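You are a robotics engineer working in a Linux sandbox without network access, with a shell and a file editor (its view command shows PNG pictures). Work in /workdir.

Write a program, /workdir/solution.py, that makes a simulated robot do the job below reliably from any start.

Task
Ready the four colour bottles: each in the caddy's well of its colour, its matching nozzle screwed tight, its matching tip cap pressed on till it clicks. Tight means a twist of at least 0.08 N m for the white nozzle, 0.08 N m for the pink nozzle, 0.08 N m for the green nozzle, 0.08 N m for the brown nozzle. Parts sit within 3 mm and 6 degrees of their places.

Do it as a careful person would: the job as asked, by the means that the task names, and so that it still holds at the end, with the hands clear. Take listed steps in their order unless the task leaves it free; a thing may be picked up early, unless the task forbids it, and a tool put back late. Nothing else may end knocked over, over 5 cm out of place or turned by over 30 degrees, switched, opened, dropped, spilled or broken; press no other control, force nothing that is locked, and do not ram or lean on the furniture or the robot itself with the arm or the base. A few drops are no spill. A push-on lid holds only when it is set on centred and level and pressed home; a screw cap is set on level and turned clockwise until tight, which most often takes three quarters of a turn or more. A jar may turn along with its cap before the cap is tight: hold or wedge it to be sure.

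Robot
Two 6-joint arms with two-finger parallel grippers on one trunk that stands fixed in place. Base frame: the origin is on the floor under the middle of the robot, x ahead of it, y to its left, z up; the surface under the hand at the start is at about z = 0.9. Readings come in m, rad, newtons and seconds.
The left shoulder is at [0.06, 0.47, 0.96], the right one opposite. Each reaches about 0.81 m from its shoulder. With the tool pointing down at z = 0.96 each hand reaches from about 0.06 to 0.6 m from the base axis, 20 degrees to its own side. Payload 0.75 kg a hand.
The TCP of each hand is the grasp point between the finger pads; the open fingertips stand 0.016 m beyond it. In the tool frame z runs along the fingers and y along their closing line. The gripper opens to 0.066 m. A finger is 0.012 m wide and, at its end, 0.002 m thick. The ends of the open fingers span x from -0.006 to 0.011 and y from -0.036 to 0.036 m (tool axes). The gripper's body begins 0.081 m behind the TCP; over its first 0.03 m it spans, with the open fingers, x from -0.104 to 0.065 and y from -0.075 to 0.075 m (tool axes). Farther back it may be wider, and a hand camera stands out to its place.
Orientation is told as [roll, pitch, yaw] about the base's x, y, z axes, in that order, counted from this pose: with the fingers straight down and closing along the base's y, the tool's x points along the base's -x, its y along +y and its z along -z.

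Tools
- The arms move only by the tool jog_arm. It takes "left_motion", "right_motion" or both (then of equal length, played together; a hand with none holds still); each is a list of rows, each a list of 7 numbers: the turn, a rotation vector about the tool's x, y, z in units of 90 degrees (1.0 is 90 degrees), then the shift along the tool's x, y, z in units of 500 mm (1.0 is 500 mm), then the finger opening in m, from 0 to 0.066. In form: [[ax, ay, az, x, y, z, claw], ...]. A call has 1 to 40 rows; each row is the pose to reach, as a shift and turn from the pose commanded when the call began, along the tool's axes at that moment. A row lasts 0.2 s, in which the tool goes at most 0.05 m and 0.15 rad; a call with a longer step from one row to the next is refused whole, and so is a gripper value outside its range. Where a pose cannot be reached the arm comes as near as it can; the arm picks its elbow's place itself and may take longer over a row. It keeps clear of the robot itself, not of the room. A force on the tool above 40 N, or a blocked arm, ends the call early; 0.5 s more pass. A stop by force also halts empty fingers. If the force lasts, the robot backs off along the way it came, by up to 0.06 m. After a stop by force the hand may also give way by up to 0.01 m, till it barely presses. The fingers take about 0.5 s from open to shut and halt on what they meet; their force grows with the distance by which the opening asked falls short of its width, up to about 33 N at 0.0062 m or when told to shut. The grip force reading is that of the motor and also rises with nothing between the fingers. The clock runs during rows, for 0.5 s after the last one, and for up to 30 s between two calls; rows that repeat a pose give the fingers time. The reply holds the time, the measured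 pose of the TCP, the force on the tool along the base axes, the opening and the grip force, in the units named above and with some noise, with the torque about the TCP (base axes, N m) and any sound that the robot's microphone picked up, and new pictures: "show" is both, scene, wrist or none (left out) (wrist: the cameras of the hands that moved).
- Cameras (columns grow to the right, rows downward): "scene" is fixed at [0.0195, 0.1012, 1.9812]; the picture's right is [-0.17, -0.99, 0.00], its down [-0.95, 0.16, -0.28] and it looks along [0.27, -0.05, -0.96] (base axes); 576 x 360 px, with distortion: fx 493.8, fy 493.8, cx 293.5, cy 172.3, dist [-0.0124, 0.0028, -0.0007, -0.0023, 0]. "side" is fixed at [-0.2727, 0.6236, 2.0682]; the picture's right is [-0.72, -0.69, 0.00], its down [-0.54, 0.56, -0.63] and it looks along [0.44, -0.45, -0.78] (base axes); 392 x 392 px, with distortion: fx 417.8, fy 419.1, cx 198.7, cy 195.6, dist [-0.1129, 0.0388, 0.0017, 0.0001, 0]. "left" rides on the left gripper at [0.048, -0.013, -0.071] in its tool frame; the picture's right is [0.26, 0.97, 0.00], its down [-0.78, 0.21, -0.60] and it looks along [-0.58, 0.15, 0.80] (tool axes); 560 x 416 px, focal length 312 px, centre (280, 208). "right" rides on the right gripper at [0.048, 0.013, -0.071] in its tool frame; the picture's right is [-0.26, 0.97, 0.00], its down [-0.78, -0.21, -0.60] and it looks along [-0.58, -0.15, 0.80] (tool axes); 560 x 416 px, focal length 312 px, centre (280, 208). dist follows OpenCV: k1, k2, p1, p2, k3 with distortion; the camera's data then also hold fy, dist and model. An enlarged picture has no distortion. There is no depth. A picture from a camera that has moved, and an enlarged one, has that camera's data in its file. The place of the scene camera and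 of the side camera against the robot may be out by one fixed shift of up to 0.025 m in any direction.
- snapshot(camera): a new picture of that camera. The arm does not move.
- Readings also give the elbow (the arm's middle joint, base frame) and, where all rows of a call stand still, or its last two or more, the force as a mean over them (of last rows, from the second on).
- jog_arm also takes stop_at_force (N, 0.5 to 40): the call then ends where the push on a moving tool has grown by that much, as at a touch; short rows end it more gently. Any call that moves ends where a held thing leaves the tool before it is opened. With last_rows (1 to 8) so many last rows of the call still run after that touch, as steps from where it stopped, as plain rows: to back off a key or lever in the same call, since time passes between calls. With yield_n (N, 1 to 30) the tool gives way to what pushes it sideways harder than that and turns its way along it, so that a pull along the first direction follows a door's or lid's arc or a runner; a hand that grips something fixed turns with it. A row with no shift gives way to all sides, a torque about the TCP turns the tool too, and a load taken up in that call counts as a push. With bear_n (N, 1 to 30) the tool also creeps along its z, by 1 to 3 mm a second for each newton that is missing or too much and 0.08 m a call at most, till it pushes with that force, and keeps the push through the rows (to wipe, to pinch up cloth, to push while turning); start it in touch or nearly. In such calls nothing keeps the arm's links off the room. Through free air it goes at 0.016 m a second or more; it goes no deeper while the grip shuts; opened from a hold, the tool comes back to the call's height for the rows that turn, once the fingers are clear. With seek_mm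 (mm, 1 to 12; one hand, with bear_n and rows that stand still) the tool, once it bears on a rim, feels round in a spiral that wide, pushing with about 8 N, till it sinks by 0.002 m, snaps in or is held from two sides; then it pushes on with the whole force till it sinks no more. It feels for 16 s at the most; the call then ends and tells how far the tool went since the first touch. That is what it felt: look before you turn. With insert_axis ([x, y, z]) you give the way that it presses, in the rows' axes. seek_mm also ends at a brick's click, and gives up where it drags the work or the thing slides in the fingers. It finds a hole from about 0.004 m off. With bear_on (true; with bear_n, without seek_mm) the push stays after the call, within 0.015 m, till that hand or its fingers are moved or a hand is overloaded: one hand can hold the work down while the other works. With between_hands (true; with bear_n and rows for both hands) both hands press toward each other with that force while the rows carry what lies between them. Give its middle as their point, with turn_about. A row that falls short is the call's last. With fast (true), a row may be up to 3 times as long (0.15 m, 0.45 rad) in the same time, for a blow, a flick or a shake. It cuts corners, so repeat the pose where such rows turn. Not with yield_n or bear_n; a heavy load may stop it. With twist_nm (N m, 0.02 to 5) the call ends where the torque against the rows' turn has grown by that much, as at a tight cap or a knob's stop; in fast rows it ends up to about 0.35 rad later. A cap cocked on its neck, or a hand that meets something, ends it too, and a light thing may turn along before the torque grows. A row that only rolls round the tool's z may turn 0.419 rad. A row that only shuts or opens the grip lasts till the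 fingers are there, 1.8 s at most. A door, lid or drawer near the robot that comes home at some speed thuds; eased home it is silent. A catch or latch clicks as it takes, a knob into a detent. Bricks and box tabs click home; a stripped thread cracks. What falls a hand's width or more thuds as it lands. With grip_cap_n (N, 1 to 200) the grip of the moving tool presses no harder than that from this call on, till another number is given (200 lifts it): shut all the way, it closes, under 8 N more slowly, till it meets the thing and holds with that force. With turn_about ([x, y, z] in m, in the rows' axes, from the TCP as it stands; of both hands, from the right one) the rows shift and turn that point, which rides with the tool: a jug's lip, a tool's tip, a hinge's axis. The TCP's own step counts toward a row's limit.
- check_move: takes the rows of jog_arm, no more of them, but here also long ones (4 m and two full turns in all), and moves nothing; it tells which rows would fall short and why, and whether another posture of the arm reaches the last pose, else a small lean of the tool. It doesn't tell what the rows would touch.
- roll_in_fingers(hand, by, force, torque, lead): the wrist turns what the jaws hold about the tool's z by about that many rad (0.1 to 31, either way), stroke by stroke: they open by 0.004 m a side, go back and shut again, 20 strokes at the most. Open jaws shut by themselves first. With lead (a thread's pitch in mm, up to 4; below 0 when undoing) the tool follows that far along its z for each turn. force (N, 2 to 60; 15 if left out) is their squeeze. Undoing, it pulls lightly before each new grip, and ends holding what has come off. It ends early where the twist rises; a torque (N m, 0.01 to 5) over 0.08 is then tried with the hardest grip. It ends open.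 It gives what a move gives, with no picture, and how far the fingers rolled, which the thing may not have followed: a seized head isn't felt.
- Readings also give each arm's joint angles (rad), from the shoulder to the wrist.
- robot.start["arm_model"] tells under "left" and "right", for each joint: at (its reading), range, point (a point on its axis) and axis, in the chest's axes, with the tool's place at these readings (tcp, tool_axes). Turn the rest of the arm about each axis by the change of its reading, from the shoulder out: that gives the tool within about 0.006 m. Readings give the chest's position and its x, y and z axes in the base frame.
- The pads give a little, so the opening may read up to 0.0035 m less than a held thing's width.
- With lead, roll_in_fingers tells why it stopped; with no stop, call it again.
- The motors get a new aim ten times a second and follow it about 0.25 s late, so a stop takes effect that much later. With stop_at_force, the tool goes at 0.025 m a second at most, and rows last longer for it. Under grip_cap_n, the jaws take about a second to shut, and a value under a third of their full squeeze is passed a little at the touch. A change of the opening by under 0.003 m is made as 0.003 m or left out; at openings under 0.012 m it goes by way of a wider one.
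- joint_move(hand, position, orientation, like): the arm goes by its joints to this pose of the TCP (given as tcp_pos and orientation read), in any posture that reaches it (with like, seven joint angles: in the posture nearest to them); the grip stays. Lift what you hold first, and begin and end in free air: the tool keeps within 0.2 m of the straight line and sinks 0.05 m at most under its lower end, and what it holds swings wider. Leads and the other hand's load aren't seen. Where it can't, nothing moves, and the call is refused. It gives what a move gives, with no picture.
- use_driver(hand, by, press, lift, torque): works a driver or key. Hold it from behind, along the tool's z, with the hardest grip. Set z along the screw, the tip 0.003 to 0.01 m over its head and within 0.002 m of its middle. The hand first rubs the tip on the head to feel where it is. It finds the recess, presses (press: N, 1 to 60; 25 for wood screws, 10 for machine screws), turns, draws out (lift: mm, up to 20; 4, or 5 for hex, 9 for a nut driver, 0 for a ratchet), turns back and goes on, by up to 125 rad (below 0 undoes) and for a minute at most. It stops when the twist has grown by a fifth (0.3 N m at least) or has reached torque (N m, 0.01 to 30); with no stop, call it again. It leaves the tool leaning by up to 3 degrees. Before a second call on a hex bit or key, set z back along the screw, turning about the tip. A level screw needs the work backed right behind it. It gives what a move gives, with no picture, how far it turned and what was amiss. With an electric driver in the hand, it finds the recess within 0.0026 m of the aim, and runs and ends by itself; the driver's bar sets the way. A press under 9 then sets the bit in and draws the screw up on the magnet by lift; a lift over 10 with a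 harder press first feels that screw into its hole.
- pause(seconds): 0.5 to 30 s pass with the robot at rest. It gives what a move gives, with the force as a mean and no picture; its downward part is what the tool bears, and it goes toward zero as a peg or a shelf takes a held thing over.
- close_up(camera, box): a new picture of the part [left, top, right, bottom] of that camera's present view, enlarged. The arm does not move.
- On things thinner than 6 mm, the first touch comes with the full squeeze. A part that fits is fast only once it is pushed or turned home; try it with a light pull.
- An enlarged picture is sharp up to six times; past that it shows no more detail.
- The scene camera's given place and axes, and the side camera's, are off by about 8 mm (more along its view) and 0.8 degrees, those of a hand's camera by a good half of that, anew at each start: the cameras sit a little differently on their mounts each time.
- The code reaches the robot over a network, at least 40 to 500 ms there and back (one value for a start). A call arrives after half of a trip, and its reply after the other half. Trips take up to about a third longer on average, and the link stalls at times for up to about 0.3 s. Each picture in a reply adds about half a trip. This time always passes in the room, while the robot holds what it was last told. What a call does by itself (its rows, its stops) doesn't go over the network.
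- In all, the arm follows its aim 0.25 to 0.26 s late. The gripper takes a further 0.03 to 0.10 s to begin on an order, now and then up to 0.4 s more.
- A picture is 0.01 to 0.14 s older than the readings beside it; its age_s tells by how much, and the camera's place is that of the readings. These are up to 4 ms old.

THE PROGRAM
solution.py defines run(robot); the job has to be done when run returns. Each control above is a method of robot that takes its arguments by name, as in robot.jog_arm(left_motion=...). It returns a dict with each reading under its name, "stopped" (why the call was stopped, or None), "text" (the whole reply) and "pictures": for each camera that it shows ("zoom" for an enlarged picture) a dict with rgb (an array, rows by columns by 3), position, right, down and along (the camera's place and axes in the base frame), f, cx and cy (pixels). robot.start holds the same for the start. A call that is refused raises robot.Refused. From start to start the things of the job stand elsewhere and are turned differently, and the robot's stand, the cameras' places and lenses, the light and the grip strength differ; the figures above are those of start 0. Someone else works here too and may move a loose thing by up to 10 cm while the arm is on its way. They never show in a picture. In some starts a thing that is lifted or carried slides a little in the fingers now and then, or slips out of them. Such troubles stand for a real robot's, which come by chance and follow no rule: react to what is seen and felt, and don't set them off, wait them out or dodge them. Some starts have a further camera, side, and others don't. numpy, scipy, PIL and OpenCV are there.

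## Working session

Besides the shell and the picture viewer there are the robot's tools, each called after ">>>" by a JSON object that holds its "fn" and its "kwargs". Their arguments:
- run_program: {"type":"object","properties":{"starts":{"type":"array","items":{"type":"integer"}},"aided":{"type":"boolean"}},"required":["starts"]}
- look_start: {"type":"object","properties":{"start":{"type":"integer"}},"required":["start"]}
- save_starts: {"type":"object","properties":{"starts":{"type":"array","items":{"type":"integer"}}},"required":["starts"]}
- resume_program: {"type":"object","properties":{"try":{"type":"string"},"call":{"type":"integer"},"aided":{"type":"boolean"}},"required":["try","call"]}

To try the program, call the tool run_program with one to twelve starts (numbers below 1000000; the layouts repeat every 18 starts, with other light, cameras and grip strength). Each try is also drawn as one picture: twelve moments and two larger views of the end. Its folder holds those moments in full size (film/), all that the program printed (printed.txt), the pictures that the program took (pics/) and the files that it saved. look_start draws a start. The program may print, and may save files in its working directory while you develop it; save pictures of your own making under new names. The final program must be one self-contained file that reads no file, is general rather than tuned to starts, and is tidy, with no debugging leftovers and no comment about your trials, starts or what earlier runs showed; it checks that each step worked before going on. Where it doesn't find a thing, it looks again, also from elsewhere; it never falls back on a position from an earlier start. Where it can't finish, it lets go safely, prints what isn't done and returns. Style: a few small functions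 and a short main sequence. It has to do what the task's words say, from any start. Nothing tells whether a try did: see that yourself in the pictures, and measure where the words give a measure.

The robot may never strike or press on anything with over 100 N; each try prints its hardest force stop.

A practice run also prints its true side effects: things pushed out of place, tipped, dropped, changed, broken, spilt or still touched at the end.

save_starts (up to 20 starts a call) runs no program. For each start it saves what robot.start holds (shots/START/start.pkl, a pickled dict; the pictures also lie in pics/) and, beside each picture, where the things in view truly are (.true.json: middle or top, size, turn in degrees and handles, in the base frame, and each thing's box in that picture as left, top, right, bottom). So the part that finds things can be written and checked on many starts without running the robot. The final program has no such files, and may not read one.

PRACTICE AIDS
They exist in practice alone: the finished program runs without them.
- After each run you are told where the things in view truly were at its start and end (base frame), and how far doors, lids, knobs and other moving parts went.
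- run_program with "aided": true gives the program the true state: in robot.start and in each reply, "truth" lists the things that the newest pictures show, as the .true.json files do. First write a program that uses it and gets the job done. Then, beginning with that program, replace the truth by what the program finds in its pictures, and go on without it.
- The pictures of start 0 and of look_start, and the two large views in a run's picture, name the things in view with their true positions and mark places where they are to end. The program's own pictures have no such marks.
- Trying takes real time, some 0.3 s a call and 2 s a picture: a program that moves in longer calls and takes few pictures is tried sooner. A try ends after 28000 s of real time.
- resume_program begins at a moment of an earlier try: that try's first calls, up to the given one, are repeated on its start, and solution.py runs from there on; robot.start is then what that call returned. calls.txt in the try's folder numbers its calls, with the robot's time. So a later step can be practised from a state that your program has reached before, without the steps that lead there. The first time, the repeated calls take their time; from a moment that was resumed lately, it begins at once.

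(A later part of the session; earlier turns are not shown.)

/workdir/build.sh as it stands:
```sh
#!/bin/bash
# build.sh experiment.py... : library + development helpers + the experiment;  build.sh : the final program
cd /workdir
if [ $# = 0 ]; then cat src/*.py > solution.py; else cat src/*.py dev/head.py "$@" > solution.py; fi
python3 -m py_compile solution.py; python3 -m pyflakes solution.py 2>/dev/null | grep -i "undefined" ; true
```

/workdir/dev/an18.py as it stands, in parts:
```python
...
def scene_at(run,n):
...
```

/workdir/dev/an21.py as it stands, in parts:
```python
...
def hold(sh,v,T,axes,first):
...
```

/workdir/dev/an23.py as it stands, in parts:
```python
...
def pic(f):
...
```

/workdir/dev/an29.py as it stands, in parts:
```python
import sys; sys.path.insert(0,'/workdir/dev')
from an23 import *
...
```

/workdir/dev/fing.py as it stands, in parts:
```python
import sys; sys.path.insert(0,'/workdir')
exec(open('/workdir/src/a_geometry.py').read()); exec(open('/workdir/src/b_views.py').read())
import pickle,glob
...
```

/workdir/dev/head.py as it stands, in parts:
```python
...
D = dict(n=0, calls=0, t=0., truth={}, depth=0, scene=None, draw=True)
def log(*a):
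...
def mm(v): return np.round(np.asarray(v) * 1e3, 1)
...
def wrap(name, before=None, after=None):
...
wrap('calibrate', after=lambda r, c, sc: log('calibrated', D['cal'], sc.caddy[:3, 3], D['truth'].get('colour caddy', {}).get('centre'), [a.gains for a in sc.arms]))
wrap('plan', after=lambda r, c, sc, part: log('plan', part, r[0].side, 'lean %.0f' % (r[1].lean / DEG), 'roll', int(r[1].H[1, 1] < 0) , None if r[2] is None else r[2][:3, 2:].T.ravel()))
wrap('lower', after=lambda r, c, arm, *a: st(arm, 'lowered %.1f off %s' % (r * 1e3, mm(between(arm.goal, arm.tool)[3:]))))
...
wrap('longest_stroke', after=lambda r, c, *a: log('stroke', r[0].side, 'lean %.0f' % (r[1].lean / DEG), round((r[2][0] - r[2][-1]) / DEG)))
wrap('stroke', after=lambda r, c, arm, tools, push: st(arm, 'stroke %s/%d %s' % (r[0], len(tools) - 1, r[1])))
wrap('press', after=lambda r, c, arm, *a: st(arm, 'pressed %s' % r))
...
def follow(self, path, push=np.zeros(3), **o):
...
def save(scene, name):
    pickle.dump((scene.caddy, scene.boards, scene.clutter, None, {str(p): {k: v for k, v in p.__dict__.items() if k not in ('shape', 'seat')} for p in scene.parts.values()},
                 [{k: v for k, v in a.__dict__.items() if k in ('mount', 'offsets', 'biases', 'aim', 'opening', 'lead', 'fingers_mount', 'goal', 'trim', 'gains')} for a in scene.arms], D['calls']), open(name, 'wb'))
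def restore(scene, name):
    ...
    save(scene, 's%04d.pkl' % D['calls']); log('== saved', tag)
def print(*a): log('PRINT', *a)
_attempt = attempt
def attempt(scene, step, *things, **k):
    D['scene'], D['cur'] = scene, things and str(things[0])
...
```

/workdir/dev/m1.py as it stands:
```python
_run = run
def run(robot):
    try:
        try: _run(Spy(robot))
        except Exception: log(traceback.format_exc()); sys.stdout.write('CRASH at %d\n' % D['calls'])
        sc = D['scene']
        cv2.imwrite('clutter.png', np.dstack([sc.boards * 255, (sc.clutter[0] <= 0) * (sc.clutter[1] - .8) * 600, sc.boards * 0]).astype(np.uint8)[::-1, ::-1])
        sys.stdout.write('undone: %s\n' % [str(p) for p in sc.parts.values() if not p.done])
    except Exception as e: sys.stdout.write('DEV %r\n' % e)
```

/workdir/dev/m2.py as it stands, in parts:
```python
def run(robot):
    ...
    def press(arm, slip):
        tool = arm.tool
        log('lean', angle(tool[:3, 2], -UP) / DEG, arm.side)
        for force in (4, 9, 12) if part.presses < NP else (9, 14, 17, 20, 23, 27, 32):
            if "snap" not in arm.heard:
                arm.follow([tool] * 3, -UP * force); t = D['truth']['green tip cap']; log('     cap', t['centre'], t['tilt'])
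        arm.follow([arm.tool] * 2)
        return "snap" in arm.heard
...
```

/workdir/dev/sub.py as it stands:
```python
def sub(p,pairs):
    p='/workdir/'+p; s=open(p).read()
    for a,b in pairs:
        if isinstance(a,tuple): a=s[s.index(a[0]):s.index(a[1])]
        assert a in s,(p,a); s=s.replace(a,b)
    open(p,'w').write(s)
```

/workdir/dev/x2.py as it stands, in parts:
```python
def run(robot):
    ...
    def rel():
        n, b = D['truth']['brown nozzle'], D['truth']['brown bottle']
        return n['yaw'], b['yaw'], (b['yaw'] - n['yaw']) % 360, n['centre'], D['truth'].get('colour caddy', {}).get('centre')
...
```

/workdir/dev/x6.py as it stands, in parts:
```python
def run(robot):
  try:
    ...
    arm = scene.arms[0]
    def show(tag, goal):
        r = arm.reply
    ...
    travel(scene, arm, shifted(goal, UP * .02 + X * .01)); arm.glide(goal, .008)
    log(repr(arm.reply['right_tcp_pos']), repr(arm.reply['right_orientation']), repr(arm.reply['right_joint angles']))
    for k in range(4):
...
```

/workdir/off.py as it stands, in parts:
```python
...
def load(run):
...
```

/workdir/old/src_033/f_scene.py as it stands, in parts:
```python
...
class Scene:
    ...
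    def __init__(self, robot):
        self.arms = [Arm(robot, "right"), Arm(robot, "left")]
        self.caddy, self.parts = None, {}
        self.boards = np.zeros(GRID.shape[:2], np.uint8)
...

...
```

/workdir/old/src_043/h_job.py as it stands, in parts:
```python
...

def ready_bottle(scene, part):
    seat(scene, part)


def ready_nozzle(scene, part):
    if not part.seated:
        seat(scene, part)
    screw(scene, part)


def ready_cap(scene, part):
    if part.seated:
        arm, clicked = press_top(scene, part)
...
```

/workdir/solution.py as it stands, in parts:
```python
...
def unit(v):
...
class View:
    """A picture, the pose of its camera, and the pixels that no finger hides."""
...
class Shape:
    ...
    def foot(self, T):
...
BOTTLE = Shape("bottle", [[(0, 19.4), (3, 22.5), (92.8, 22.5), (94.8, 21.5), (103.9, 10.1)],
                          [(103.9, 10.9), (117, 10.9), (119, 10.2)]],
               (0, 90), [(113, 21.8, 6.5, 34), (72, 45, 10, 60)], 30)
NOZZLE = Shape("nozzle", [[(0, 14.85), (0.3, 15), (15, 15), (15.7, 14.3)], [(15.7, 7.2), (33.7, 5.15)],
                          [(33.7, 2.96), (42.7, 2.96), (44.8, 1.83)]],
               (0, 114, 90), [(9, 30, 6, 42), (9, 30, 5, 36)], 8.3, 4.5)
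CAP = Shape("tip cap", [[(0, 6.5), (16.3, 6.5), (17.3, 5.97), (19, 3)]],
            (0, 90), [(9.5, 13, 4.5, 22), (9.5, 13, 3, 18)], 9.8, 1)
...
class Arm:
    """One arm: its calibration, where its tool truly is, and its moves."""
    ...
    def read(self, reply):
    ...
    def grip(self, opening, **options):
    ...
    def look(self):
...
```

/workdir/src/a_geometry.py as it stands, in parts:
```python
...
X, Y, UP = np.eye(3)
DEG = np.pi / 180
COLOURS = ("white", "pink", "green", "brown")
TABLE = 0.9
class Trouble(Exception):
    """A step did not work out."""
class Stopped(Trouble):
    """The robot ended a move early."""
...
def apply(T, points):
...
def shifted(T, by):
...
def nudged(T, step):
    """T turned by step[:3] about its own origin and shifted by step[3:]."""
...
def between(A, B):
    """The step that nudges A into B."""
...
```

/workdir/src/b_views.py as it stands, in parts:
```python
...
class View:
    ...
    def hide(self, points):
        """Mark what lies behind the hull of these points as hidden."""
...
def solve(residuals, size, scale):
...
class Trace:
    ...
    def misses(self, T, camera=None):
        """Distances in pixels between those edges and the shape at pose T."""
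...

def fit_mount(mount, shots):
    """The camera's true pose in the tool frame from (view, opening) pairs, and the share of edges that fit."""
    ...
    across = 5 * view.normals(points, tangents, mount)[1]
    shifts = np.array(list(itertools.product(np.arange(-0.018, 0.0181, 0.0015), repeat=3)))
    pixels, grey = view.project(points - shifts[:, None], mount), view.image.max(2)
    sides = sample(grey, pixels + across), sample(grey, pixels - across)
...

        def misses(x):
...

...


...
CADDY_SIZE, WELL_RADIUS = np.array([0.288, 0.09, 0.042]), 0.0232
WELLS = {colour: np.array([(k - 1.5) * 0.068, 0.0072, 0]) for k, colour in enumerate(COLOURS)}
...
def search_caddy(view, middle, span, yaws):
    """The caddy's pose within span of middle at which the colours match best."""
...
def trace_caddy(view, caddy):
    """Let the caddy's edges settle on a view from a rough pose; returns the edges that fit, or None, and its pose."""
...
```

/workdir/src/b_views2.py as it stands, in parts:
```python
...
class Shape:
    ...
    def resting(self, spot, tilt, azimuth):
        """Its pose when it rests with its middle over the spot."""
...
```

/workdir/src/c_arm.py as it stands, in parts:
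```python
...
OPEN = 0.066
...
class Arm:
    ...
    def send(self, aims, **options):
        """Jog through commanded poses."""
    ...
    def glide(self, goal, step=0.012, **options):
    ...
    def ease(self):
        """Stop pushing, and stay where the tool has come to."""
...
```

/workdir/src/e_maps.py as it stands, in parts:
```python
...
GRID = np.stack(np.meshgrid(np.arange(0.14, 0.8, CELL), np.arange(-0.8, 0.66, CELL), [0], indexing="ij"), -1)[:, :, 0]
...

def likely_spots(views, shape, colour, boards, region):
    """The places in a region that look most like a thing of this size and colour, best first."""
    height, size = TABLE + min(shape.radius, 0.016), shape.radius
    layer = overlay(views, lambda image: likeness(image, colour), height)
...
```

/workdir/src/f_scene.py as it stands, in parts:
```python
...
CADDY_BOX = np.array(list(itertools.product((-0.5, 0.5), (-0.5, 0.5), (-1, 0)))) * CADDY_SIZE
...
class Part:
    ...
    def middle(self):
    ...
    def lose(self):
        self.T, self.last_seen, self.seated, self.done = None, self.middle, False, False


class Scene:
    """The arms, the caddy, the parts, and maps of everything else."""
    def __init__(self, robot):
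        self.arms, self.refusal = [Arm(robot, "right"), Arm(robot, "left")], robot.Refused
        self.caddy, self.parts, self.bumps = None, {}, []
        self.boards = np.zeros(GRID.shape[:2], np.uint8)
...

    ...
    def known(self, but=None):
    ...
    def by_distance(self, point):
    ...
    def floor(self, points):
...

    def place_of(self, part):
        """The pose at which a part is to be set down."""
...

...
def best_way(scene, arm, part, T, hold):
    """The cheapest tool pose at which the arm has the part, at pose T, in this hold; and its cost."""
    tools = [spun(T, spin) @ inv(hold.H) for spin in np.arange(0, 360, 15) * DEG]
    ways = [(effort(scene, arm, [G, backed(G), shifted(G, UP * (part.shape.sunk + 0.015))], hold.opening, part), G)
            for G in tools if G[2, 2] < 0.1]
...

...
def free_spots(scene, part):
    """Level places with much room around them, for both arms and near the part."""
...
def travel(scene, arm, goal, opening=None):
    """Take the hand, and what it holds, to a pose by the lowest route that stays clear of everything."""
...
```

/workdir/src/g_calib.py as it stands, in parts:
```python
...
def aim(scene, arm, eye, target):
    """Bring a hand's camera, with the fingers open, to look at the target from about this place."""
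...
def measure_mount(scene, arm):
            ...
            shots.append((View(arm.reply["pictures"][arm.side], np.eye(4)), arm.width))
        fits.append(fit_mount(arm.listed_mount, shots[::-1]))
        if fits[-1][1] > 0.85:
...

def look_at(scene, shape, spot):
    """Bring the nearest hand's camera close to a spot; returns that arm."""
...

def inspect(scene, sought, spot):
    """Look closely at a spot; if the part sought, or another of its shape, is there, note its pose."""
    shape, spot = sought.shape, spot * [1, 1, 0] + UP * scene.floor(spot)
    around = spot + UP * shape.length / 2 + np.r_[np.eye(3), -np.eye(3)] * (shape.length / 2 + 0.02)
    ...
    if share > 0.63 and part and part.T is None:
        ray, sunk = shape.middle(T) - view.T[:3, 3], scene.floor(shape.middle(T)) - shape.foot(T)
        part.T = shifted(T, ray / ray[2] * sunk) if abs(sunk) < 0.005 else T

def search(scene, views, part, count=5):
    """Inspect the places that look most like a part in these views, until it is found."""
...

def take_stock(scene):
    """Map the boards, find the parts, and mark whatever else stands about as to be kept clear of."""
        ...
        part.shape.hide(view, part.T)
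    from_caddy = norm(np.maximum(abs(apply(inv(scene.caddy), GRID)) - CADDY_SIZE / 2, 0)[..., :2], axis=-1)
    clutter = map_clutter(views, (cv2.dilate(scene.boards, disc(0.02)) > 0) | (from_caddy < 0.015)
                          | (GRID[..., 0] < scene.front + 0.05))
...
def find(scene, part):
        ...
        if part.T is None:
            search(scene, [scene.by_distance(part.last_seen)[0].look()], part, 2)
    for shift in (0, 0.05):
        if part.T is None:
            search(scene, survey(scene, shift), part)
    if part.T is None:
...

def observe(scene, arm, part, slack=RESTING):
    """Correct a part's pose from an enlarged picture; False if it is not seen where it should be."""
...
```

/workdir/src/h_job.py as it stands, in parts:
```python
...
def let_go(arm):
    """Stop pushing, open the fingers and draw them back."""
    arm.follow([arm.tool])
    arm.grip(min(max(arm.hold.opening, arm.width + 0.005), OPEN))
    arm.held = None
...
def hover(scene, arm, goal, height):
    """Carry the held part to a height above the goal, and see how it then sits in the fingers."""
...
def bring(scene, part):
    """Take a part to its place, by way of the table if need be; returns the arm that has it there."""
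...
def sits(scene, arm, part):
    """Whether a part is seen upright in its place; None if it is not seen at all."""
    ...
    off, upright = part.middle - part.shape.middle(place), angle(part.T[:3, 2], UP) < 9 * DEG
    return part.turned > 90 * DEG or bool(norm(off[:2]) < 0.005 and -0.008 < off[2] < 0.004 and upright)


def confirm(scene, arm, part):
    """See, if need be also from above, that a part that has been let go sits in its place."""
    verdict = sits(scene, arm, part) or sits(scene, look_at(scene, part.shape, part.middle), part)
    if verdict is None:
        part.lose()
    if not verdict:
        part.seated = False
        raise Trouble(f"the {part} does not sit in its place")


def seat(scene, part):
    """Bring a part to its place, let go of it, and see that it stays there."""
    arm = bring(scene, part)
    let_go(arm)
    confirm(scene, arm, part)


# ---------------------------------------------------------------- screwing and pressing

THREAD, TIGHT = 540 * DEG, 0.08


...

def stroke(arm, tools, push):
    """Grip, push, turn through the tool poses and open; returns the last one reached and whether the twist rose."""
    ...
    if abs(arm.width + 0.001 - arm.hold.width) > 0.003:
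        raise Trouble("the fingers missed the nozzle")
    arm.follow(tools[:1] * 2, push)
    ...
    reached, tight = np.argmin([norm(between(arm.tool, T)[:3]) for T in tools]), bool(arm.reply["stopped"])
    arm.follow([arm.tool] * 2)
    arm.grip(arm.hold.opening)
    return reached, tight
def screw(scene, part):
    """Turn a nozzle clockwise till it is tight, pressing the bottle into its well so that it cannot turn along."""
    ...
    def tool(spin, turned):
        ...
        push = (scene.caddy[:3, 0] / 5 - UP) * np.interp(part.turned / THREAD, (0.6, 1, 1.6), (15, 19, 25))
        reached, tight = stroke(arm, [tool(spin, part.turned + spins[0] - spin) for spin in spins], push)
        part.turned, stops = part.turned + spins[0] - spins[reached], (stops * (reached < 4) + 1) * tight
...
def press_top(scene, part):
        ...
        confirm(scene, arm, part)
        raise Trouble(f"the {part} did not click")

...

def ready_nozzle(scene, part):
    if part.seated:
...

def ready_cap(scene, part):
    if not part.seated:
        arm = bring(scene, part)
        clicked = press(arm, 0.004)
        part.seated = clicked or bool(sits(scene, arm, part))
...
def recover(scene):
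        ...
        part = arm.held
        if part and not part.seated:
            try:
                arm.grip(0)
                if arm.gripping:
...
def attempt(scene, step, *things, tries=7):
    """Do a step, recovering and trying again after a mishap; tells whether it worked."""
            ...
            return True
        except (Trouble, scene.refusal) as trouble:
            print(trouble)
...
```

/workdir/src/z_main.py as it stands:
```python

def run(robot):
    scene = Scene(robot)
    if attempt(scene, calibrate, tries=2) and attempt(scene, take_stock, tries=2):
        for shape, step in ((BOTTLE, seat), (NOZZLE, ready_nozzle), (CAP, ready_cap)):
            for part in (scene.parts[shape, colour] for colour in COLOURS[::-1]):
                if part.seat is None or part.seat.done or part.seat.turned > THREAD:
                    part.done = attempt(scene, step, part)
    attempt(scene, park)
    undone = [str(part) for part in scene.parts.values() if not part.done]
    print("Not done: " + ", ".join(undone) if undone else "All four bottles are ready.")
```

```bash
cd /workdir && cat > /tmp/e2.py <<'EOF'
import sys; sys.path.insert(0,'/workdir/dev')
from sub import sub
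sub('src/b_views.py' if 'def fit_mount' in open('/workdir/src/b_views.py').read() else 'src/a_geometry.py', [
('''    shifts = np.array(list(itertools.product(np.arange(-0.018, 0.0181, 0.0015), repeat=3)))
''','''    shifts = list(itertools.product(range(-10, 11), range(-10, 11), range(-12, 21))) @ mount[:3, :3].T * 0.0015
'''),
])
sub('src/e_maps.py', [
('''def likely_spots(views, shape, colour, boards, region):''','''def likely_spots(views, shape, colour, boards, region, level):'''),
('''    height, size = TABLE + min(''','''    height, size = level + min('''),
])
sub('src/f_scene.py', [
('''        self.T, self.last_seen, self.seated, self.done = None, self.middle, False, False
''','''        self.T, self.last_seen, self.seated, self.done, self.turned = None, self.middle, False, False, 0
'''),
('''    def place_of(self, part):''','''    def from_caddy(self, points):
        """How far the points lie beside the caddy."""
        return norm(np.maximum(abs(apply(inv(self.caddy), points)) - CADDY_SIZE / 2, 0)[..., :2], axis=-1)

    def ground(self, point):
        """The height at which a thing rests at this point."""
        return self.floor(point) if self.from_caddy(point) else self.caddy[2, 3]

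    def place_of(self, part):'''),
('''part.shape.sunk + 0.015))]''','''part.shape.sunk + 0.018))]'''),
])
sub('src/g_calib.py', [
('''fit_mount(arm.listed_mount, shots[::-1])''','''fit_mount(arm.mount, shots[::-1])'''),
('''spot * [1, 1, 0] + UP * scene.floor(spot)''','''spot * [1, 1, 0] + UP * scene.ground(spot)'''),
('''scene.floor(shape.middle(T)) - shape.foot(T)''','''scene.ground(shape.middle(T)) - shape.foot(T)'''),
(('''def search(scene, views''','''def take_stock'''),
'''def search(scene, views, part, count=5, on_caddy=False):
    """Inspect the places that look most like a part in these views, until it is found."""
    for view, other in itertools.product(views, scene.known()):
        other.shape.hide(view, other.T)
    near = np.min([norm(GRID - arm.shoulder * [1, 1, 0], axis=-1) for arm in scene.arms], 0) < 0.68
    where = ((scene.from_caddy(GRID) == 0, scene.caddy[2, 3]) if on_caddy
             else (near & (GRID[..., 0] > scene.front - 0.07), TABLE))
    for spot in itertools.islice(likely_spots(views, part.shape, part.colour, scene.boards, *where), count):
        if part.T is None:
            inspect(scene, part, spot)


def search_around_caddy(scene, part):
    """Look for a part that may have fallen on the caddy, or down beside it."""
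    views = []
    for x, y in ((-0.07, -0.04), (0.07, -0.04), (0.07, 0.05), (-0.07, 0.05)):
        spot = apply(scene.caddy, [x, y, 0])
        aim(scene, scene.by_distance(spot)[0], spot + UP * 0.33, spot)
        views.append(scene.by_distance(spot)[0].look())
    search(scene, views, part, on_caddy=True)
    for view in views:
        view.hide(apply(scene.caddy, CADDY_BOX))
    search(scene, views, part)


'''),
('''    from_caddy = norm(np.maximum(abs(apply(inv(scene.caddy), GRID)) - CADDY_SIZE / 2, 0)[..., :2], axis=-1)
''','''    from_caddy = scene.from_caddy(GRID)
'''),
('''            search(scene, [scene.by_distance(part.last_seen)[0].look()], part, 2)
''','''            search(scene, [scene.by_distance(part.last_seen)[0].look()], part, 2)
        if part.T is None and scene.from_caddy(part.last_seen) < 0.1:
            search_around_caddy(scene, part)
'''),
('''def observe(scene''','''def follow_caddy(scene):
    """Look at the caddy again; if it has been moved, note its new place and that its bottles are to be checked."""
    view = look_at(scene, BOTTLE, scene.caddy[:3, 3]).look()
    for part in scene.known():
        part.shape.hide(view, part.T)
    trace, rough = trace_caddy(view, search_caddy(view, scene.caddy[:3, 3], 0.13, np.arange(0, 360, 4) * DEG))
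    if trace:
        caddy = nudged(rough, np.r_[0, 0, solve(lambda x: trace.misses(nudged(rough, np.r_[0, 0, x, 0])), 3, 5), 0])
        if max(norm(apply(caddy, well) - apply(scene.caddy, well)) for well in WELLS.values()) > 0.002:
            scene.caddy = caddy
            for part in scene.parts.values():
                part.done = False


def observe(scene'''),
])
sub('src/h_job.py', [
('''    arm.follow([arm.tool])
    arm.grip(min''','''    arm.ease()
    arm.grip(min'''),
('''    arm.follow([arm.tool] * 2)
''','''    arm.ease()
'''),
(('''def confirm(scene''','''# ---------------------------------------------------------------- screwing'''),
'''def confirm(scene, arm, part):
    """See, if need be also from above, that a part that has been let go sits in its place."""
    verdict = sits(scene, arm, part) or sits(scene, look_at(scene, part.shape, part.middle), part)
    if verdict is None:
        part.lose()
    if not verdict:
        part.seated = False
        raise Trouble(f"the {part} does not sit in its place")


def seat(scene, part):
    """Bring a part to its place unless it is there, let go of it, and see that it stays there."""
    if part.seated:
        arm = look_at(scene, part.shape, part.middle)
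    else:
        arm = bring(scene, part)
        let_go(arm)
    confirm(scene, arm, part)


'''),
('''    return part.turned > 90 * DEG or bool(norm''','''    return bool(norm'''),
('''def stroke(arm, tools, push):''','''def stroke(arm, part, tools, push):'''),
('''        raise Trouble("the fingers missed the nozzle")''','''        part.turned = 0
        raise Trouble(f"the fingers missed the {part}")'''),
('''stroke(arm, [tool(spin''','''stroke(arm, part, [tool(spin'''),
(('''def ready_nozzle''','''def ready_cap'''),
'''def ready_bottle(scene, part):
    follow_caddy(scene)
    seat(scene, part)


def ready_nozzle(scene, part):
    if part.turned < 90 * DEG:
        seat(scene, part)
    screw(scene, part)


'''),
('''        if part and not part.seated:
            try:''','''        if part and not part.seated:
            part.T = arm.tool @ arm.hold.H
            try:'''),
('''tries=7''','''tries=4'''),
('''        except (Trouble, scene.refusal) as trouble:''','''        except Exception as trouble:'''),
])
sub('src/f_scene.py', [
('''        self.arms, self.refusal = [Arm(robot, "right"), Arm(robot, "left")], robot.Refused
''','''        self.arms = [Arm(robot, "right"), Arm(robot, "left")]
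'''),
])
open('/workdir/src/z_main.py','w').write('''

def run(robot):
    scene = Scene(robot)
    if attempt(scene, calibrate, tries=2) and attempt(scene, take_stock, tries=2):
        for shape, step in ((BOTTLE, ready_bottle), (NOZZLE, ready_nozzle), (CAP, ready_cap)):
            for part in [scene.parts[shape, colour] for colour in COLOURS[::-1]] * 3:
                if not part.done and (part.seat is None or part.seat.done or part.seat.turned > THREAD):
                    part.done = attempt(scene, step, part)
    attempt(scene, park)
    undone = [str(part) for part in scene.parts.values() if not part.done]
    print("Not done: " + ", ".join(undone) if undone else "All four bottles are ready.")
''')
sub('dev/head.py', [
("('mount', 'offsets',","('mount', 'listed_mount', 'offsets',"),
("def print(*a): log('PRINT', *a)","def print(*a):\n    log('PRINT', *a)\n    if sys.exc_info()[1] is not None and not isinstance(sys.exc_info()[1], Trouble): log(traceback.format_exc())"),
("lambda r, c, arm, tools, push:","lambda r, c, arm, part, tools, push:"),
("wrap('plan',","wrap('trace_caddy', after=lambda r, c, *a: D.update(tr=r[0]))\nwrap('follow_caddy', lambda sc: sc.caddy, lambda r, c, sc: log('caddy', D['tr'] and (len(D['tr'].points), D['tr'].shown, mm(solve(lambda x: D['tr'].misses(nudged(c, np.r_[0, 0, x, 0])), 3, 5))), 'FOLLOWED %s' % mm(between(c, sc.caddy)) if sc.caddy is not c else ''))\nwrap('plan',"),
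])
EOF
python3 /tmp/e2.py; ./build.sh; python3 dev/lint.py solution.py; grep -n "^def \|^class " src/b_views.py | head -3
```

```text
unused globals []
5:def camera_pose(picture):
10:class View:
68:def sample(image, pixels):
```

```bash
cd /workdir && cat > /tmp/e3.py <<'EOF'
import sys; sys.path.insert(0,'/workdir/dev')
from sub import sub
sub('src/g_calib.py', [
(('''def look_at(scene''','''def inspect('''),
'''def look_at(scene, shape, spot, arm=None):
    """Bring a hand's camera, or else the nearest one, close to a spot; returns that arm."""
    arm = arm or scene.by_distance(spot)[0]
    aim(scene, arm, spot + UP * (0.27 + shape.length / 3) + unit((arm.shoulder - spot) * [1, 1, 0]) * 0.12, spot)
    return arm


'''),
])
sub('src/h_job.py', [
(('''def confirm(scene''','''# ---------------------------------------------------------------- screwing'''),
'''def confirm(scene, part, *arms):
    """See that a part sits in its place: with these arms as they stand, then with each arm from above."""
    spot, seen = part.middle, None
    for arm in itertools.chain(arms, (look_at(scene, part.shape, spot, arm) for arm in scene.by_distance(spot))):
        verdict = sits(scene, arm, part)
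        if verdict:
            return
        seen = seen if verdict is None else part.T
    part.lose()
    part.T = seen
    raise Trouble(f"the {part} does not sit in its place")


def seat(scene, part):
    """Bring a part to its place unless it is there, let go of it, and see that it stays there."""
    if part.seated:
        return confirm(scene, part)
    arm = bring(scene, part)
    let_go(arm)
    confirm(scene, part, arm)


'''),
('''        confirm(scene, arm, part)
        raise Trouble(f"the {part} did not click")''','''        raise Trouble(f"the {part} did not click")'''),
('''    if not part.seated:
        arm = bring(scene, part)
        clicked''','''    if part.seated:
        confirm(scene, part)
    else:
        arm = bring(scene, part)
        clicked'''),
('''            part.lose()
        if arm.hold:''','''            if norm((part.middle - scene.place_of(part)[:3, 3])[:2]) < 0.012:
                part.T, part.seated = scene.place_of(part), True
            else:
                part.lose()
        if arm.hold:'''),
('tries=4','tries=3'),
])
EOF
python3 /tmp/e3.py; ./build.sh; python3 dev/lint.py solution.py; cat > dev/an30.py <<'EOF'
import sys,time; sys.path.insert(0,'/workdir/dev')
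from an23 import *
for run in sorted(glob.glob('runs/052*'))+['runs/046_start13','runs/046_start4']:
    run=run[5:]; n=int(sorted(glob.glob(f'runs/{run}/s0*.pkl'))[0][-8:-4]); old=scene_at(run,n); sc=Scene(Rb); out=[]
    for arm,o in zip(sc.arms,old.arms):
        P=[pic(f) for f in sorted(glob.glob(f'runs/{run}/pics/*{arm.side}.png'))[1:3]]; t=time.time()
        m,s=fit_mount(arm.mount,[(View(P[1],np.eye(4)),.066),(View(P[0],np.eye(4)),.036)])
        out.append('%.2f %s %s %.1fs'%(s,(between(o.fingers_mount,m)[3:]*1e3).round(1),(between(arm.mount,m)[3:]@m[:3,:3]*1e3).round(1),time.time()-t))
    print(run,*out)
for s in (10,13,3):
    class R: start=pickle.load(open(f'shots/{s}/start.pkl','rb'))
    print([(a.biases[0][3:]*1e3).round(1) for a in Scene(R).arms])
EOF
python3 dev/an30.py
```

```text
unused globals []
052_start1 0.99 [0. 0. 0.] [-1.   2.2  1.1] 0.3s 0.97 [ 0. -0. -0.] [-2.  -6.1 -8.2] 0.2s
052_start10 0.98 [ 0.1 -0.  -0.1] [-1.5  2.1  2.6] 0.2s 0.97 [ 0.1 -0.  -0.1] [ -4.8  -4.2 -10.5] 0.2s
052_start11 0.99 [-0.1 -0.   0.1] [-0.6  1.2  0.1] 0.2s 0.87 [-0.1 -0.   0.1] [ 3.1  1.3 -5.3] 0.1s
052_start12 1.00 [-0. -0. -0.] [-1.8 -2.6  0.6] 0.1s 1.00 [ 0. -0.  0.] [-0.5  0.2  6.7] 0.2s
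052_start14 0.97 [-0.  0. -0.] [-1.7  2.6  3.3] 0.2s 0.94 [ 0.  0. -0.] [ 0.6 -0.2  8.4] 0.2s
052_start15 1.00 [ 0.  0. -0.] [2.  2.5 3.1] 0.1s 0.80 [ 0.1 -0.2  0.1] [ 0.1 -3.3  3.4] 0.2s
052_start16 1.00 [ 0.1  0.  -0.2] [-1.8 -1.3 -3. ] 0.1s 0.97 [ 0.1 -0.  -0.2] [-0.1 -2.   6.6] 0.1s
052_start2 1.00 [ 0.1  0.1 -0.2] [ 1.4 -0.6 -3. ] 0.1s 0.88 [ 0.1  0.1 -0.4] [ 0.3  5.4 -5.4] 0.1s
052_start3 0.95 [ 0.1  0.  -0.2] [ 0.3 -2.2 -9.8] 0.1s 0.95 [ 0.1 -0.  -0.1] [3.8 0.1 6.7] 0.1s
052_start5 0.99 [ 0.1 -0.  -0.1] [ 0.5 -3.5  7.9] 0.2s 0.99 [ 0.1 -0.  -0.1] [-0.3 -2.3  9.6] 0.2s
052_start6 0.99 [ 0.  0. -0.] [-1.3  1.9  1.2] 0.2s 1.00 [ 0. -0. -0.] [-1.9  0.8 13.7] 0.1s
052_start7 1.00 [ 0.1 -0.  -0.1] [-1.5 -2.4  8. ] 0.1s 0.97 [ 0.  -0.  -0.1] [ 3.3 -0.8  6.5] 0.2s
046_start13 0.99 [0. 0. 0.] [  0.8  -3.3 -10.6] 0.2s 0.90 [-0.  0. -0.] [-3.9 -0.9  2.1] 0.1s
046_start4 1.00 [ 0.   0.1 -0. ] [ 1.9  2.8 -0.8] 0.2s 0.94 [ 0.1 -0.  -0. ] [ 0.3 -0.9 -4. ] 0.2s
[array([-1. , -0.5,  0.2]), array([ 0. , -0.1, -0. ])]
[array([-0.4,  0.7, -0.4]), array([-0.4,  0.5, -0.3])]
[array([-1.1,  0.6,  0. ]), array([-0.5,  0.5,  0.6])]
```

```bash
cd /workdir && cat > dev/m3.py <<'EOF'
import glob
PLANS = {0: {'brown bottle': 'mid', 'green nozzle': 'hover', 'pink tip cap': 'hover'},
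         8: {'green bottle': 'tilt', 'brown nozzle': 'mid', 'white tip cap': 'hover', 'pink bottle': 'hover'},
         9: {'brown bottle': 'caddy', 'white nozzle': 'hover', 'green tip cap': 'strip'},
         17: {'white bottle': 'tilt', 'pink nozzle': 'strip', 'brown tip cap': 'strip', 'white tip cap': 'strip'},
         4: {'pink bottle': 'mid', 'green bottle': 'caddy', 'brown nozzle': 'hover', 'green tip cap': 'mid'},
         13: {'brown bottle': 'tilt', 'white bottle': 'mid', 'white nozzle': 'mid', 'brown tip cap': 'hover'}}
_set_in = set_in
def set_in(scene, arm):
    part = arm.held; how = D['plan'].pop(str(part), None)
    if how == 'caddy':
        scene.caddy = nudged(scene.caddy, np.array([0, 0, .15, -.04, .05, 0])); log('INJECT caddy belief')
    elif how:
        goal = scene.place_of(part)
        if how == 'hover': hover(scene, arm, goal, part.shape.sunk + .018)
        elif how == 'strip':
            spot = apply(scene.caddy, WELLS[part.colour] * [1, 0, 0] + np.array([.034 * (1 if part.colour != 'brown' else -1), -.03, 0]))
            try: hover(scene, arm, part.shape.resting(spot, 0, 0), .012)
            except Trouble:
                tool = best_way(scene, arm, part, goal, arm.hold)[1]; travel(scene, arm, shifted(tool, UP * .03)); arm.glide(shifted(tool, (spot - goal[:3, 3]) * [1, 1, 0] + UP * .01))
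        else:
            spot = min(free_spots(scene, part), key=lambda p: norm(p - part.middle))
            T = shifted(arm.tool, (spot - part.middle) * [1, 1, 0] + UP * .07)
            if how == 'tilt': T = nudged(T, np.r_[Y * .45, 0, 0, 0])
            travel(scene, arm, T)
        log('INJECT drop', part, how); arm.grip(OPEN); arm.send([arm.aim] * 5); arm.grip(0)
        raise Stopped('the held thing left the tool')
    _set_in(scene, arm)
_run2 = run
def run(robot):
    D['plan'] = {}
    for n, p in PLANS.items():
        if norm(np.subtract(pickle.load(open('/workdir/shots/%d/start.pkl' % n, 'rb'))['right_tcp_pos'], robot.start['right_tcp_pos'])) < .001: D['plan'] = dict(p)
    log('PLAN', D['plan']); _run2(robot)
EOF
./build.sh dev/m1.py dev/m3.py && python3 -c "import solution"
```

```text
(no output)
```

>>> {"fn": "run_program", "kwargs": {"starts": [10,0,8,9,17,4,13], "aided": true}}

```text
start 10: the program ran to its end; ended at 1388 s after 714 calls; force stops 0; side effects: none; picture: runs/053_start10/film.png
truly, at the start (base frame, m): colour caddy middle [0.424, -0.042, 0.921], turned -92.0 degrees; white squeeze bottle middle [0.45, 0.19, 0.967], turned -100.0 degrees; pink squeeze bottle middle [0.36, 0.19, 0.967], turned -92.0 degrees; green squeeze bottle middle [0.365, 0.266, 0.967], turned 54.0 degrees; brown squeeze bottle middle [0.439, 0.257, 0.967], turned 107.0 degrees; white nozzle middle [0.372, -0.357, 0.923], turned 89.0 degrees; pink nozzle middle [0.326, -0.299, 0.923], turned 142.0 degrees; green nozzle middle [0.497, -0.333, 0.915], turned -131.0 degrees; brown nozzle middle [0.437, -0.31, 0.93], turned -90.0 degrees; white tip cap middle [0.396, -0.293, 0.914], turned -35.0 degrees; pink tip cap middle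 [0.297, -0.386, 0.906], turned -28.0 degrees; green tip cap middle [0.541, -0.277, 0.906], turned -111.0 degrees; brown tip cap middle [0.408, -0.359, 0.914], turned 81.0 degrees; nozzle board middle [0.405, -0.335, 0.907], turned -90.0 degrees; bottle board middle [0.405, 0.235, 0.904], turned -90.0 degrees; digital scale tare button middle [0.594, 0.43, 0.919], slid to -0.0 (shut 0.0, open 0.002)
truly, at the end (base frame, m): colour caddy middle [0.423, -0.042, 0.921], turned -92.0 degrees; white squeeze bottle middle [0.434, 0.06, 0.971], turned -36.0 degrees; pink squeeze bottle middle [0.432, -0.008, 0.971], turned -109.0 degrees; green squeeze bottle middle [0.429, -0.076, 0.971], turned 79.0 degrees; brown squeeze bottle middle [0.425, -0.145, 0.971], turned 141.0 degrees; white nozzle middle [0.434, 0.06, 1.041], turned 116.0 degrees; pink nozzle middle [0.432, -0.008, 1.041], turned 6.0 degrees; green nozzle middle [0.429, -0.076, 1.041], turned -19.0 degrees; brown nozzle middle [0.425, -0.145, 1.041], turned -166.0 degrees; white tip cap middle [0.434, 0.06, 1.062], turned -154.0 degrees; pink tip cap middle [0.432, -0.008, 1.062], turned -180.0 degrees; green tip cap middle [0.429, -0.076, 1.062], turned 176.0 degrees; brown tip cap middle [0.425, -0.145, 1.062], turned -101.0 degrees; nozzle board middle [0.405, -0.335, 0.907], turned -90.0 degrees; nozzle cap middle [0.604, -0.582, 1.061], turned -70.0 degrees; bottle board middle [0.405, 0.235, 0.904], turned -90.0 degrees
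truly, parts that move: digital scale tare button slides from 0 (shut) to 2 (open) mm: -0 at the start, -0 to -0 on the way, -0 at the end
undone: []

start 0: the program ran to its end; ended at 1859 s after 851 calls; force stops 1, the hardest at 53 N; side effects: none; picture: runs/053_start0/film.png
truly, at the start (base frame, m): colour caddy middle [0.389, -0.008, 0.921], turned -96.0 degrees; white squeeze bottle middle [0.4, 0.24, 0.967], turned -100.0 degrees; pink squeeze bottle middle [0.31, 0.24, 0.967], turned -92.0 degrees; green squeeze bottle middle [0.33, 0.321, 0.967], turned -7.0 degrees; brown squeeze bottle middle [0.4, 0.33, 0.967], turned -76.0 degrees; white nozzle middle [0.395, -0.31, 0.93], turned -90.0 degrees; pink nozzle middle [0.247, -0.298, 0.911], turned -168.0 degrees; green nozzle middle [0.324, -0.461, 0.915], turned 114.0 degrees; brown nozzle middle [0.387, -0.26, 0.93], turned -90.0 degrees; white tip cap middle [0.343, -0.282, 0.914], turned -55.0 degrees; pink tip cap middle [0.265, -0.093, 0.906], turned 117.0 degrees; green tip cap middle [0.478, -0.271, 0.906], turned 74.0 degrees; brown tip cap middle [0.315, -0.31, 0.917], turned -90.0 degrees; nozzle board middle [0.355, -0.285, 0.907], turned -90.0 degrees; digital scale tare button middle [0.544, 0.48, 0.919], slid to -0.0 (shut 0.0, open 0.002); bottle board middle [0.355, 0.285, 0.904], turned -90.0 degrees
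truly, at the end (base frame, m): colour caddy middle [0.388, -0.009, 0.921], turned -96.0 degrees; white squeeze bottle middle [0.405, 0.093, 0.971], turned -123.0 degrees; pink squeeze bottle middle [0.398, 0.025, 0.971], turned 155.0 degrees; green squeeze bottle middle [0.391, -0.043, 0.971], turned 54.0 degrees; brown squeeze bottle middle [0.385, -0.111, 0.971], turned 42.0 degrees; white nozzle middle [0.405, 0.093, 1.041], turned -157.0 degrees; pink nozzle middle [0.398, 0.025, 1.041], turned -17.0 degrees; green nozzle middle [0.391, -0.043, 1.041], turned 48.0 degrees; brown nozzle middle [0.385, -0.111, 1.041], turned 79.0 degrees; white tip cap middle [0.405, 0.093, 1.062], turned -151.0 degrees; pink tip cap middle [0.477, -0.024, 0.907], turned -178.0 degrees; green tip cap middle [0.391, -0.043, 1.062], turned 166.0 degrees; brown tip cap middle [0.385, -0.111, 1.062], turned -76.0 degrees; nozzle cap middle [0.554, -0.532, 1.061], turned -70.0 degrees; nozzle board middle [0.354, -0.286, 0.907], turned -90.0 degrees; bottle board middle [0.355, 0.285, 0.904], turned -90.0 degrees
truly, parts that move: digital scale tare button slides from 0 (shut) to 2 (open) mm: -0 at the start, -0 to -0 on the way, -0 at the end
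undone: ['pink tip cap']

start 8: the program ran to its end; ended at 3832 s after 1697 calls; force stops 0; side effects: none; picture: runs/053_start8/film.png
truly, at the start (base frame, m): colour caddy middle [0.434, -0.048, 0.921], turned -101.0 degrees; white squeeze bottle middle [0.448, 0.207, 0.967], turned 46.0 degrees; pink squeeze bottle middle [0.36, 0.19, 0.967], turned -92.0 degrees; green squeeze bottle middle [0.36, 0.28, 0.967], turned -84.0 degrees; brown squeeze bottle middle [0.45, 0.28, 0.967], turned -76.0 degrees; white nozzle middle [0.445, -0.36, 0.93], turned -90.0 degrees; pink nozzle middle [0.292, -0.353, 0.911], turned -180.0 degrees; green nozzle middle [0.509, -0.444, 0.915], turned -114.0 degrees; brown nozzle middle [0.437, -0.31, 0.93], turned -90.0 degrees; white tip cap middle [0.399, -0.368, 0.914], turned -153.0 degrees; pink tip cap middle [0.297, -0.428, 0.906], turned -138.0 degrees; green tip cap middle [0.514, -0.55, 0.906], turned 72.0 degrees; brown tip cap middle [0.359, -0.378, 0.914], turned -136.0 degrees; nozzle board middle [0.405, -0.335, 0.907], turned -90.0 degrees; digital scale tare button middle [0.594, 0.43, 0.919], slid to -0.0 (shut 0.0, open 0.002); bottle board middle [0.405, 0.235, 0.904], turned -90.0 degrees
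truly, at the end (base frame, m): colour caddy middle [0.433, -0.048, 0.921], turned -101.0 degrees; white squeeze bottle middle [0.459, 0.051, 0.971], turned 23.0 degrees; pink squeeze bottle middle [0.446, -0.015, 0.971], turned -33.0 degrees; green squeeze bottle middle [0.433, -0.083, 0.971], turned -76.0 degrees; brown squeeze bottle middle [0.422, -0.15, 0.971], turned -65.0 degrees; white nozzle middle [0.459, 0.051, 1.041], turned 172.0 degrees; pink nozzle middle [0.446, -0.015, 1.041], turned -9.0 degrees; green nozzle middle [0.433, -0.083, 1.041], turned -24.0 degrees; brown nozzle middle [0.422, -0.15, 1.041], turned -178.0 degrees; white tip cap middle [0.523, -0.014, 0.907], turned -68.0 degrees; pink tip cap middle [0.446, -0.015, 1.062], turned -33.0 degrees; green tip cap middle [0.433, -0.083, 1.062], turned -164.0 degrees; brown tip cap middle [0.422, -0.15, 1.062], turned -80.0 degrees; nozzle board middle [0.405, -0.335, 0.907], turned -90.0 degrees; nozzle cap middle [0.604, -0.582, 1.061], turned -70.0 degrees; bottle board middle [0.405, 0.235, 0.904], turned -90.0 degrees
truly, parts that move: digital scale tare button slides from 0 (shut) to 2 (open) mm: -0 at the start, -0 to -0 on the way, -0 at the end
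undone: ['white tip cap']

start 9: the program ran to its end; ended at 4340 s after 1704 calls; force stops 1, the hardest at 51 N; side effects: white squeezer is still touched; picture: runs/053_start9/film.png
truly, at the start (base frame, m): colour caddy middle [0.371, -0.077, 0.921], turned -88.0 degrees; white squeeze bottle middle [0.4, 0.14, 0.967], turned -100.0 degrees; pink squeeze bottle middle [0.311, 0.156, 0.967], turned -54.0 degrees; green squeeze bottle middle [0.31, 0.23, 0.967], turned -84.0 degrees; brown squeeze bottle middle [0.4, 0.23, 0.967], turned -76.0 degrees; white nozzle middle [0.386, -0.406, 0.93], turned -92.0 degrees; pink nozzle middle [0.525, -0.375, 0.915], turned 102.0 degrees; green nozzle middle [0.476, -0.266, 0.911], turned 139.0 degrees; brown nozzle middle [0.38, -0.356, 0.93], turned -92.0 degrees; white tip cap middle [0.34, -0.393, 0.914], turned -31.0 degrees; pink tip cap middle [0.505, -0.452, 0.906], turned 140.0 degrees; green tip cap middle [0.454, -0.449, 0.906], turned -35.0 degrees; brown tip cap middle [0.326, -0.361, 0.914], turned 16.0 degrees; nozzle board middle [0.347, -0.379, 0.907], turned -92.0 degrees; digital scale tare button middle [0.544, 0.38, 0.919], slid to -0.0 (shut 0.0, open 0.002); bottle board middle [0.355, 0.185, 0.904], turned -90.0 degrees
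truly, at the end (base frame, m): colour caddy middle [0.373, -0.078, 0.921], turned -87.0 degrees; white squeeze bottle middle [0.066, 0.124, 0.855], turned 82.0 degrees; pink squeeze bottle middle [0.378, -0.043, 0.971], turned -77.0 degrees; green squeeze bottle middle [0.382, -0.112, 0.971], turned 81.0 degrees; brown squeeze bottle middle [0.384, -0.179, 0.971], turned -64.0 degrees; white nozzle middle [-0.007, 0.134, 0.855], turned -98.0 degrees; pink nozzle middle [0.378, -0.043, 1.041], turned 38.0 degrees; green nozzle middle [0.382, -0.112, 1.041], turned -110.0 degrees; brown nozzle middle [0.384, -0.179, 1.041], turned 145.0 degrees; white tip cap middle [0.341, -0.393, 0.915], turned -29.0 degrees; pink tip cap middle [0.378, -0.043, 1.062], turned 164.0 degrees; green tip cap middle [0.382, -0.112, 1.062], turned 21.0 degrees; brown tip cap middle [0.384, -0.179, 1.062], turned -74.0 degrees; nozzle board middle [0.347, -0.379, 0.907], turned -92.0 degrees; nozzle cap middle [0.554, -0.632, 1.061], turned -70.0 degrees; digital scale tare button middle [0.544, 0.38, 0.919], slid to -0.0 (shut 0.0, open 0.002)
truly, parts that move: digital scale tare button slides from 0 (shut) to 2 (open) mm: -0 at the start, -0 to -0 on the way, -0 at the end
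undone: ['white nozzle', 'white tip cap']

start 17: the program ran to its end; ended at 4121 s after 1902 calls; force stops 0; side effects: brown tip is still touched; picture: runs/053_start17/film.png
truly, at the start (base frame, m): colour caddy middle [0.395, 0.032, 0.921], turned -91.0 degrees; white squeeze bottle middle [0.4, 0.29, 0.967], turned -100.0 degrees; pink squeeze bottle middle [0.31, 0.29, 0.967], turned -92.0 degrees; green squeeze bottle middle [0.31, 0.38, 0.967], turned -84.0 degrees; brown squeeze bottle middle [0.4, 0.38, 0.967], turned -76.0 degrees; white nozzle middle [0.395, -0.26, 0.93], turned -90.0 degrees; pink nozzle middle [0.273, -0.228, 0.923], turned 170.0 degrees; green nozzle middle [0.297, 0.003, 0.915], turned -21.0 degrees; brown nozzle middle [0.387, -0.21, 0.93], turned -90.0 degrees; white tip cap middle [0.35, -0.254, 0.914], turned -25.0 degrees; pink tip cap middle [0.416, -0.385, 0.906], turned 23.0 degrees; green tip cap middle [0.262, -0.049, 0.906], turned -135.0 degrees; brown tip cap middle [0.315, -0.26, 0.917], turned -90.0 degrees; nozzle board middle [0.355, -0.235, 0.907], turned -90.0 degrees; colour bottle leaflet middle [0.573, 0.041, 1.033], turned -87.0 degrees; bottle board middle [0.355, 0.335, 0.904], turned -90.0 degrees
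truly, at the end (base frame, m): colour caddy middle [0.395, 0.031, 0.921], turned -91.0 degrees; white squeeze bottle middle [0.404, 0.133, 0.971], turned -114.0 degrees; pink squeeze bottle middle [0.403, 0.066, 0.971], turned -164.0 degrees; green squeeze bottle middle [0.401, -0.002, 0.971], turned 166.0 degrees; brown squeeze bottle middle [0.4, -0.072, 0.971], turned -91.0 degrees; white nozzle middle [0.404, 0.133, 1.041], turned -48.0 degrees; pink nozzle middle [0.403, 0.066, 1.041], turned -37.0 degrees; green nozzle middle [0.401, -0.002, 1.041], turned -143.0 degrees; brown nozzle middle [0.4, -0.072, 1.041], turned 144.0 degrees; white tip cap middle [0.404, 0.133, 1.062], turned -154.0 degrees; pink tip cap middle [0.403, 0.066, 1.062], turned -165.0 degrees; green tip cap middle [0.401, -0.002, 1.062], turned -179.0 degrees; brown tip cap middle [0.095, -0.235, 0.842], turned -29.0 degrees; nozzle cap middle [0.554, -0.482, 1.061], turned -70.0 degrees; bottle board middle [0.355, 0.335, 0.904], turned -90.0 degrees; titanium dioxide bottle middle [0.554, -0.482, 0.975], turned -70.0 degrees
truly, parts that move: digital scale tare button slides from 0 (shut) to 2 (open) mm: -0 at the start, -0 to -0 on the way, -0 at the end
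undone: ['brown tip cap']

start 4: the program ran to its end; ended at 2851 s after 1311 calls; force stops 0; side effects: pink squeezer on the floor; caddy is still touched; picture: runs/053_start4/film.png
truly, at the start (base frame, m): colour caddy middle [0.37, 0.117, 0.921], turned -100.0 degrees; white squeeze bottle middle [0.4, 0.34, 0.967], turned -100.0 degrees; pink squeeze bottle middle [0.31, 0.34, 0.967], turned -92.0 degrees; green squeeze bottle middle [0.31, 0.43, 0.967], turned -84.0 degrees; brown squeeze bottle middle [0.4, 0.43, 0.967], turned -76.0 degrees; white nozzle middle [0.395, -0.21, 0.93], turned -90.0 degrees; pink nozzle middle [0.244, -0.28, 0.915], turned -175.0 degrees; green nozzle middle [0.42, -0.39, 0.915], turned 99.0 degrees; brown nozzle middle [0.387, -0.16, 0.93], turned -90.0 degrees; white tip cap middle [0.315, -0.16, 0.917], turned -90.0 degrees; pink tip cap middle [0.511, -0.197, 0.906], turned 56.0 degrees; green tip cap middle [0.375, -0.272, 0.914], turned 116.0 degrees; brown tip cap middle [0.311, -0.193, 0.914], turned 12.0 degrees; nozzle board middle [0.355, -0.185, 0.907], turned -90.0 degrees; colour bottle leaflet middle [0.571, 0.072, 1.033], turned -92.0 degrees; bottle board middle [0.355, 0.385, 0.904], turned -90.0 degrees
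truly, at the end (base frame, m): colour caddy middle [0.119, 0.087, 0.89], turned -51.0 degrees; white squeeze bottle middle [0.405, 0.015, 0.923], turned 41.0 degrees; pink squeeze bottle middle [1.397, 0.655, 0.023], turned -157.0 degrees; green squeeze bottle middle [0.434, 0.053, 0.922], turned 41.0 degrees; brown squeeze bottle middle [0.355, -0.001, 0.959], turned 29.0 degrees; white nozzle middle [0.333, 0.222, 0.911], turned 162.0 degrees; pink nozzle middle [0.244, -0.28, 0.915], turned -175.0 degrees; green nozzle middle [0.274, 0.067, 0.911], turned -75.0 degrees; brown nozzle middle [0.355, -0.001, 1.031], turned -117.0 degrees; white tip cap middle [0.317, -0.168, 0.917], turned -90.0 degrees; pink tip cap middle [0.511, -0.197, 0.906], turned 56.0 degrees; green tip cap middle [0.378, -0.279, 0.915], turned 29.0 degrees; brown tip cap middle [0.314, -0.21, 0.914], turned -79.0 degrees; bottle board middle [0.355, 0.385, 0.904], turned -90.0 degrees; nozzle cap middle [0.554, -0.432, 1.061], turned -70.0 degrees; titanium dioxide bottle middle [0.554, -0.432, 0.975], turned -70.0 degrees
truly, parts that move: digital scale tare button slides from 0 (shut) to 2 (open) mm: -0 at the start, -0 to -0 on the way, -0 at the end
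undone: ['white nozzle', 'white tip cap', 'pink bottle', 'pink nozzle', 'pink tip cap', 'green nozzle', 'green tip cap', 'brown nozzle', 'brown tip cap']

start 13: the program ran to its end; ended at 4262 s after 1830 calls; force stops 0; side effects: none; picture: runs/053_start13/film.png
truly, at the start (base frame, m): colour caddy middle [0.392, 0.061, 0.921], turned -114.0 degrees; white squeeze bottle middle [0.43, 0.286, 0.967], turned -140.0 degrees; pink squeeze bottle middle [0.355, 0.288, 0.967], turned -94.0 degrees; green squeeze bottle middle [0.359, 0.378, 0.967], turned -86.0 degrees; brown squeeze bottle middle [0.449, 0.374, 0.967], turned -78.0 degrees; white nozzle middle [0.411, -0.256, 0.923], turned 180.0 degrees; pink nozzle middle [0.558, -0.39, 0.915], turned 48.0 degrees; green nozzle middle [0.537, -0.263, 0.915], turned 120.0 degrees; brown nozzle middle [0.437, -0.21, 0.93], turned -90.0 degrees; white tip cap middle [0.374, -0.19, 0.914], turned -173.0 degrees; pink tip cap middle [0.479, -0.226, 0.914], turned -37.0 degrees; green tip cap middle [0.333, -0.279, 0.914], turned 5.0 degrees; brown tip cap middle [0.371, -0.239, 0.914], turned -25.0 degrees; nozzle board middle [0.405, -0.235, 0.907], turned -90.0 degrees; bottle board middle [0.402, 0.331, 0.904], turned -92.0 degrees; colour bottle leaflet middle [0.631, 0.029, 1.033], turned -90.0 degrees
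truly, at the end (base frame, m): colour caddy middle [0.392, 0.061, 0.921], turned -114.0 degrees; white squeeze bottle middle [0.439, 0.151, 0.971], turned -30.0 degrees; pink squeeze bottle middle [0.412, 0.089, 0.971], turned -107.0 degrees; green squeeze bottle middle [0.385, 0.027, 0.971], turned -90.0 degrees; brown squeeze bottle middle [0.358, -0.035, 0.971], turned -114.0 degrees; white nozzle middle [0.332, 0.194, 0.922], turned -141.0 degrees; pink nozzle middle [0.412, 0.089, 1.041], turned 35.0 degrees; green nozzle middle [0.385, 0.027, 1.041], turned -8.0 degrees; brown nozzle middle [0.358, -0.035, 1.041], turned 175.0 degrees; white tip cap middle [0.374, -0.189, 0.915], turned 97.0 degrees; pink tip cap middle [0.412, 0.089, 1.062], turned -154.0 degrees; green tip cap middle [0.385, 0.027, 1.062], turned -172.0 degrees; brown tip cap middle [0.358, -0.035, 1.062], turned 143.0 degrees; bottle board middle [0.402, 0.331, 0.904], turned -92.0 degrees; nozzle cap middle [0.604, -0.482, 1.061], turned -70.0 degrees; nozzle board middle [0.405, -0.235, 0.907], turned -90.0 degrees
truly, parts that move: digital scale tare button slides from 0 (shut) to 2 (open) mm: -0 at the start, -0 to -0 on the way, -0 at the end
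undone: ['white nozzle', 'white tip cap']
```

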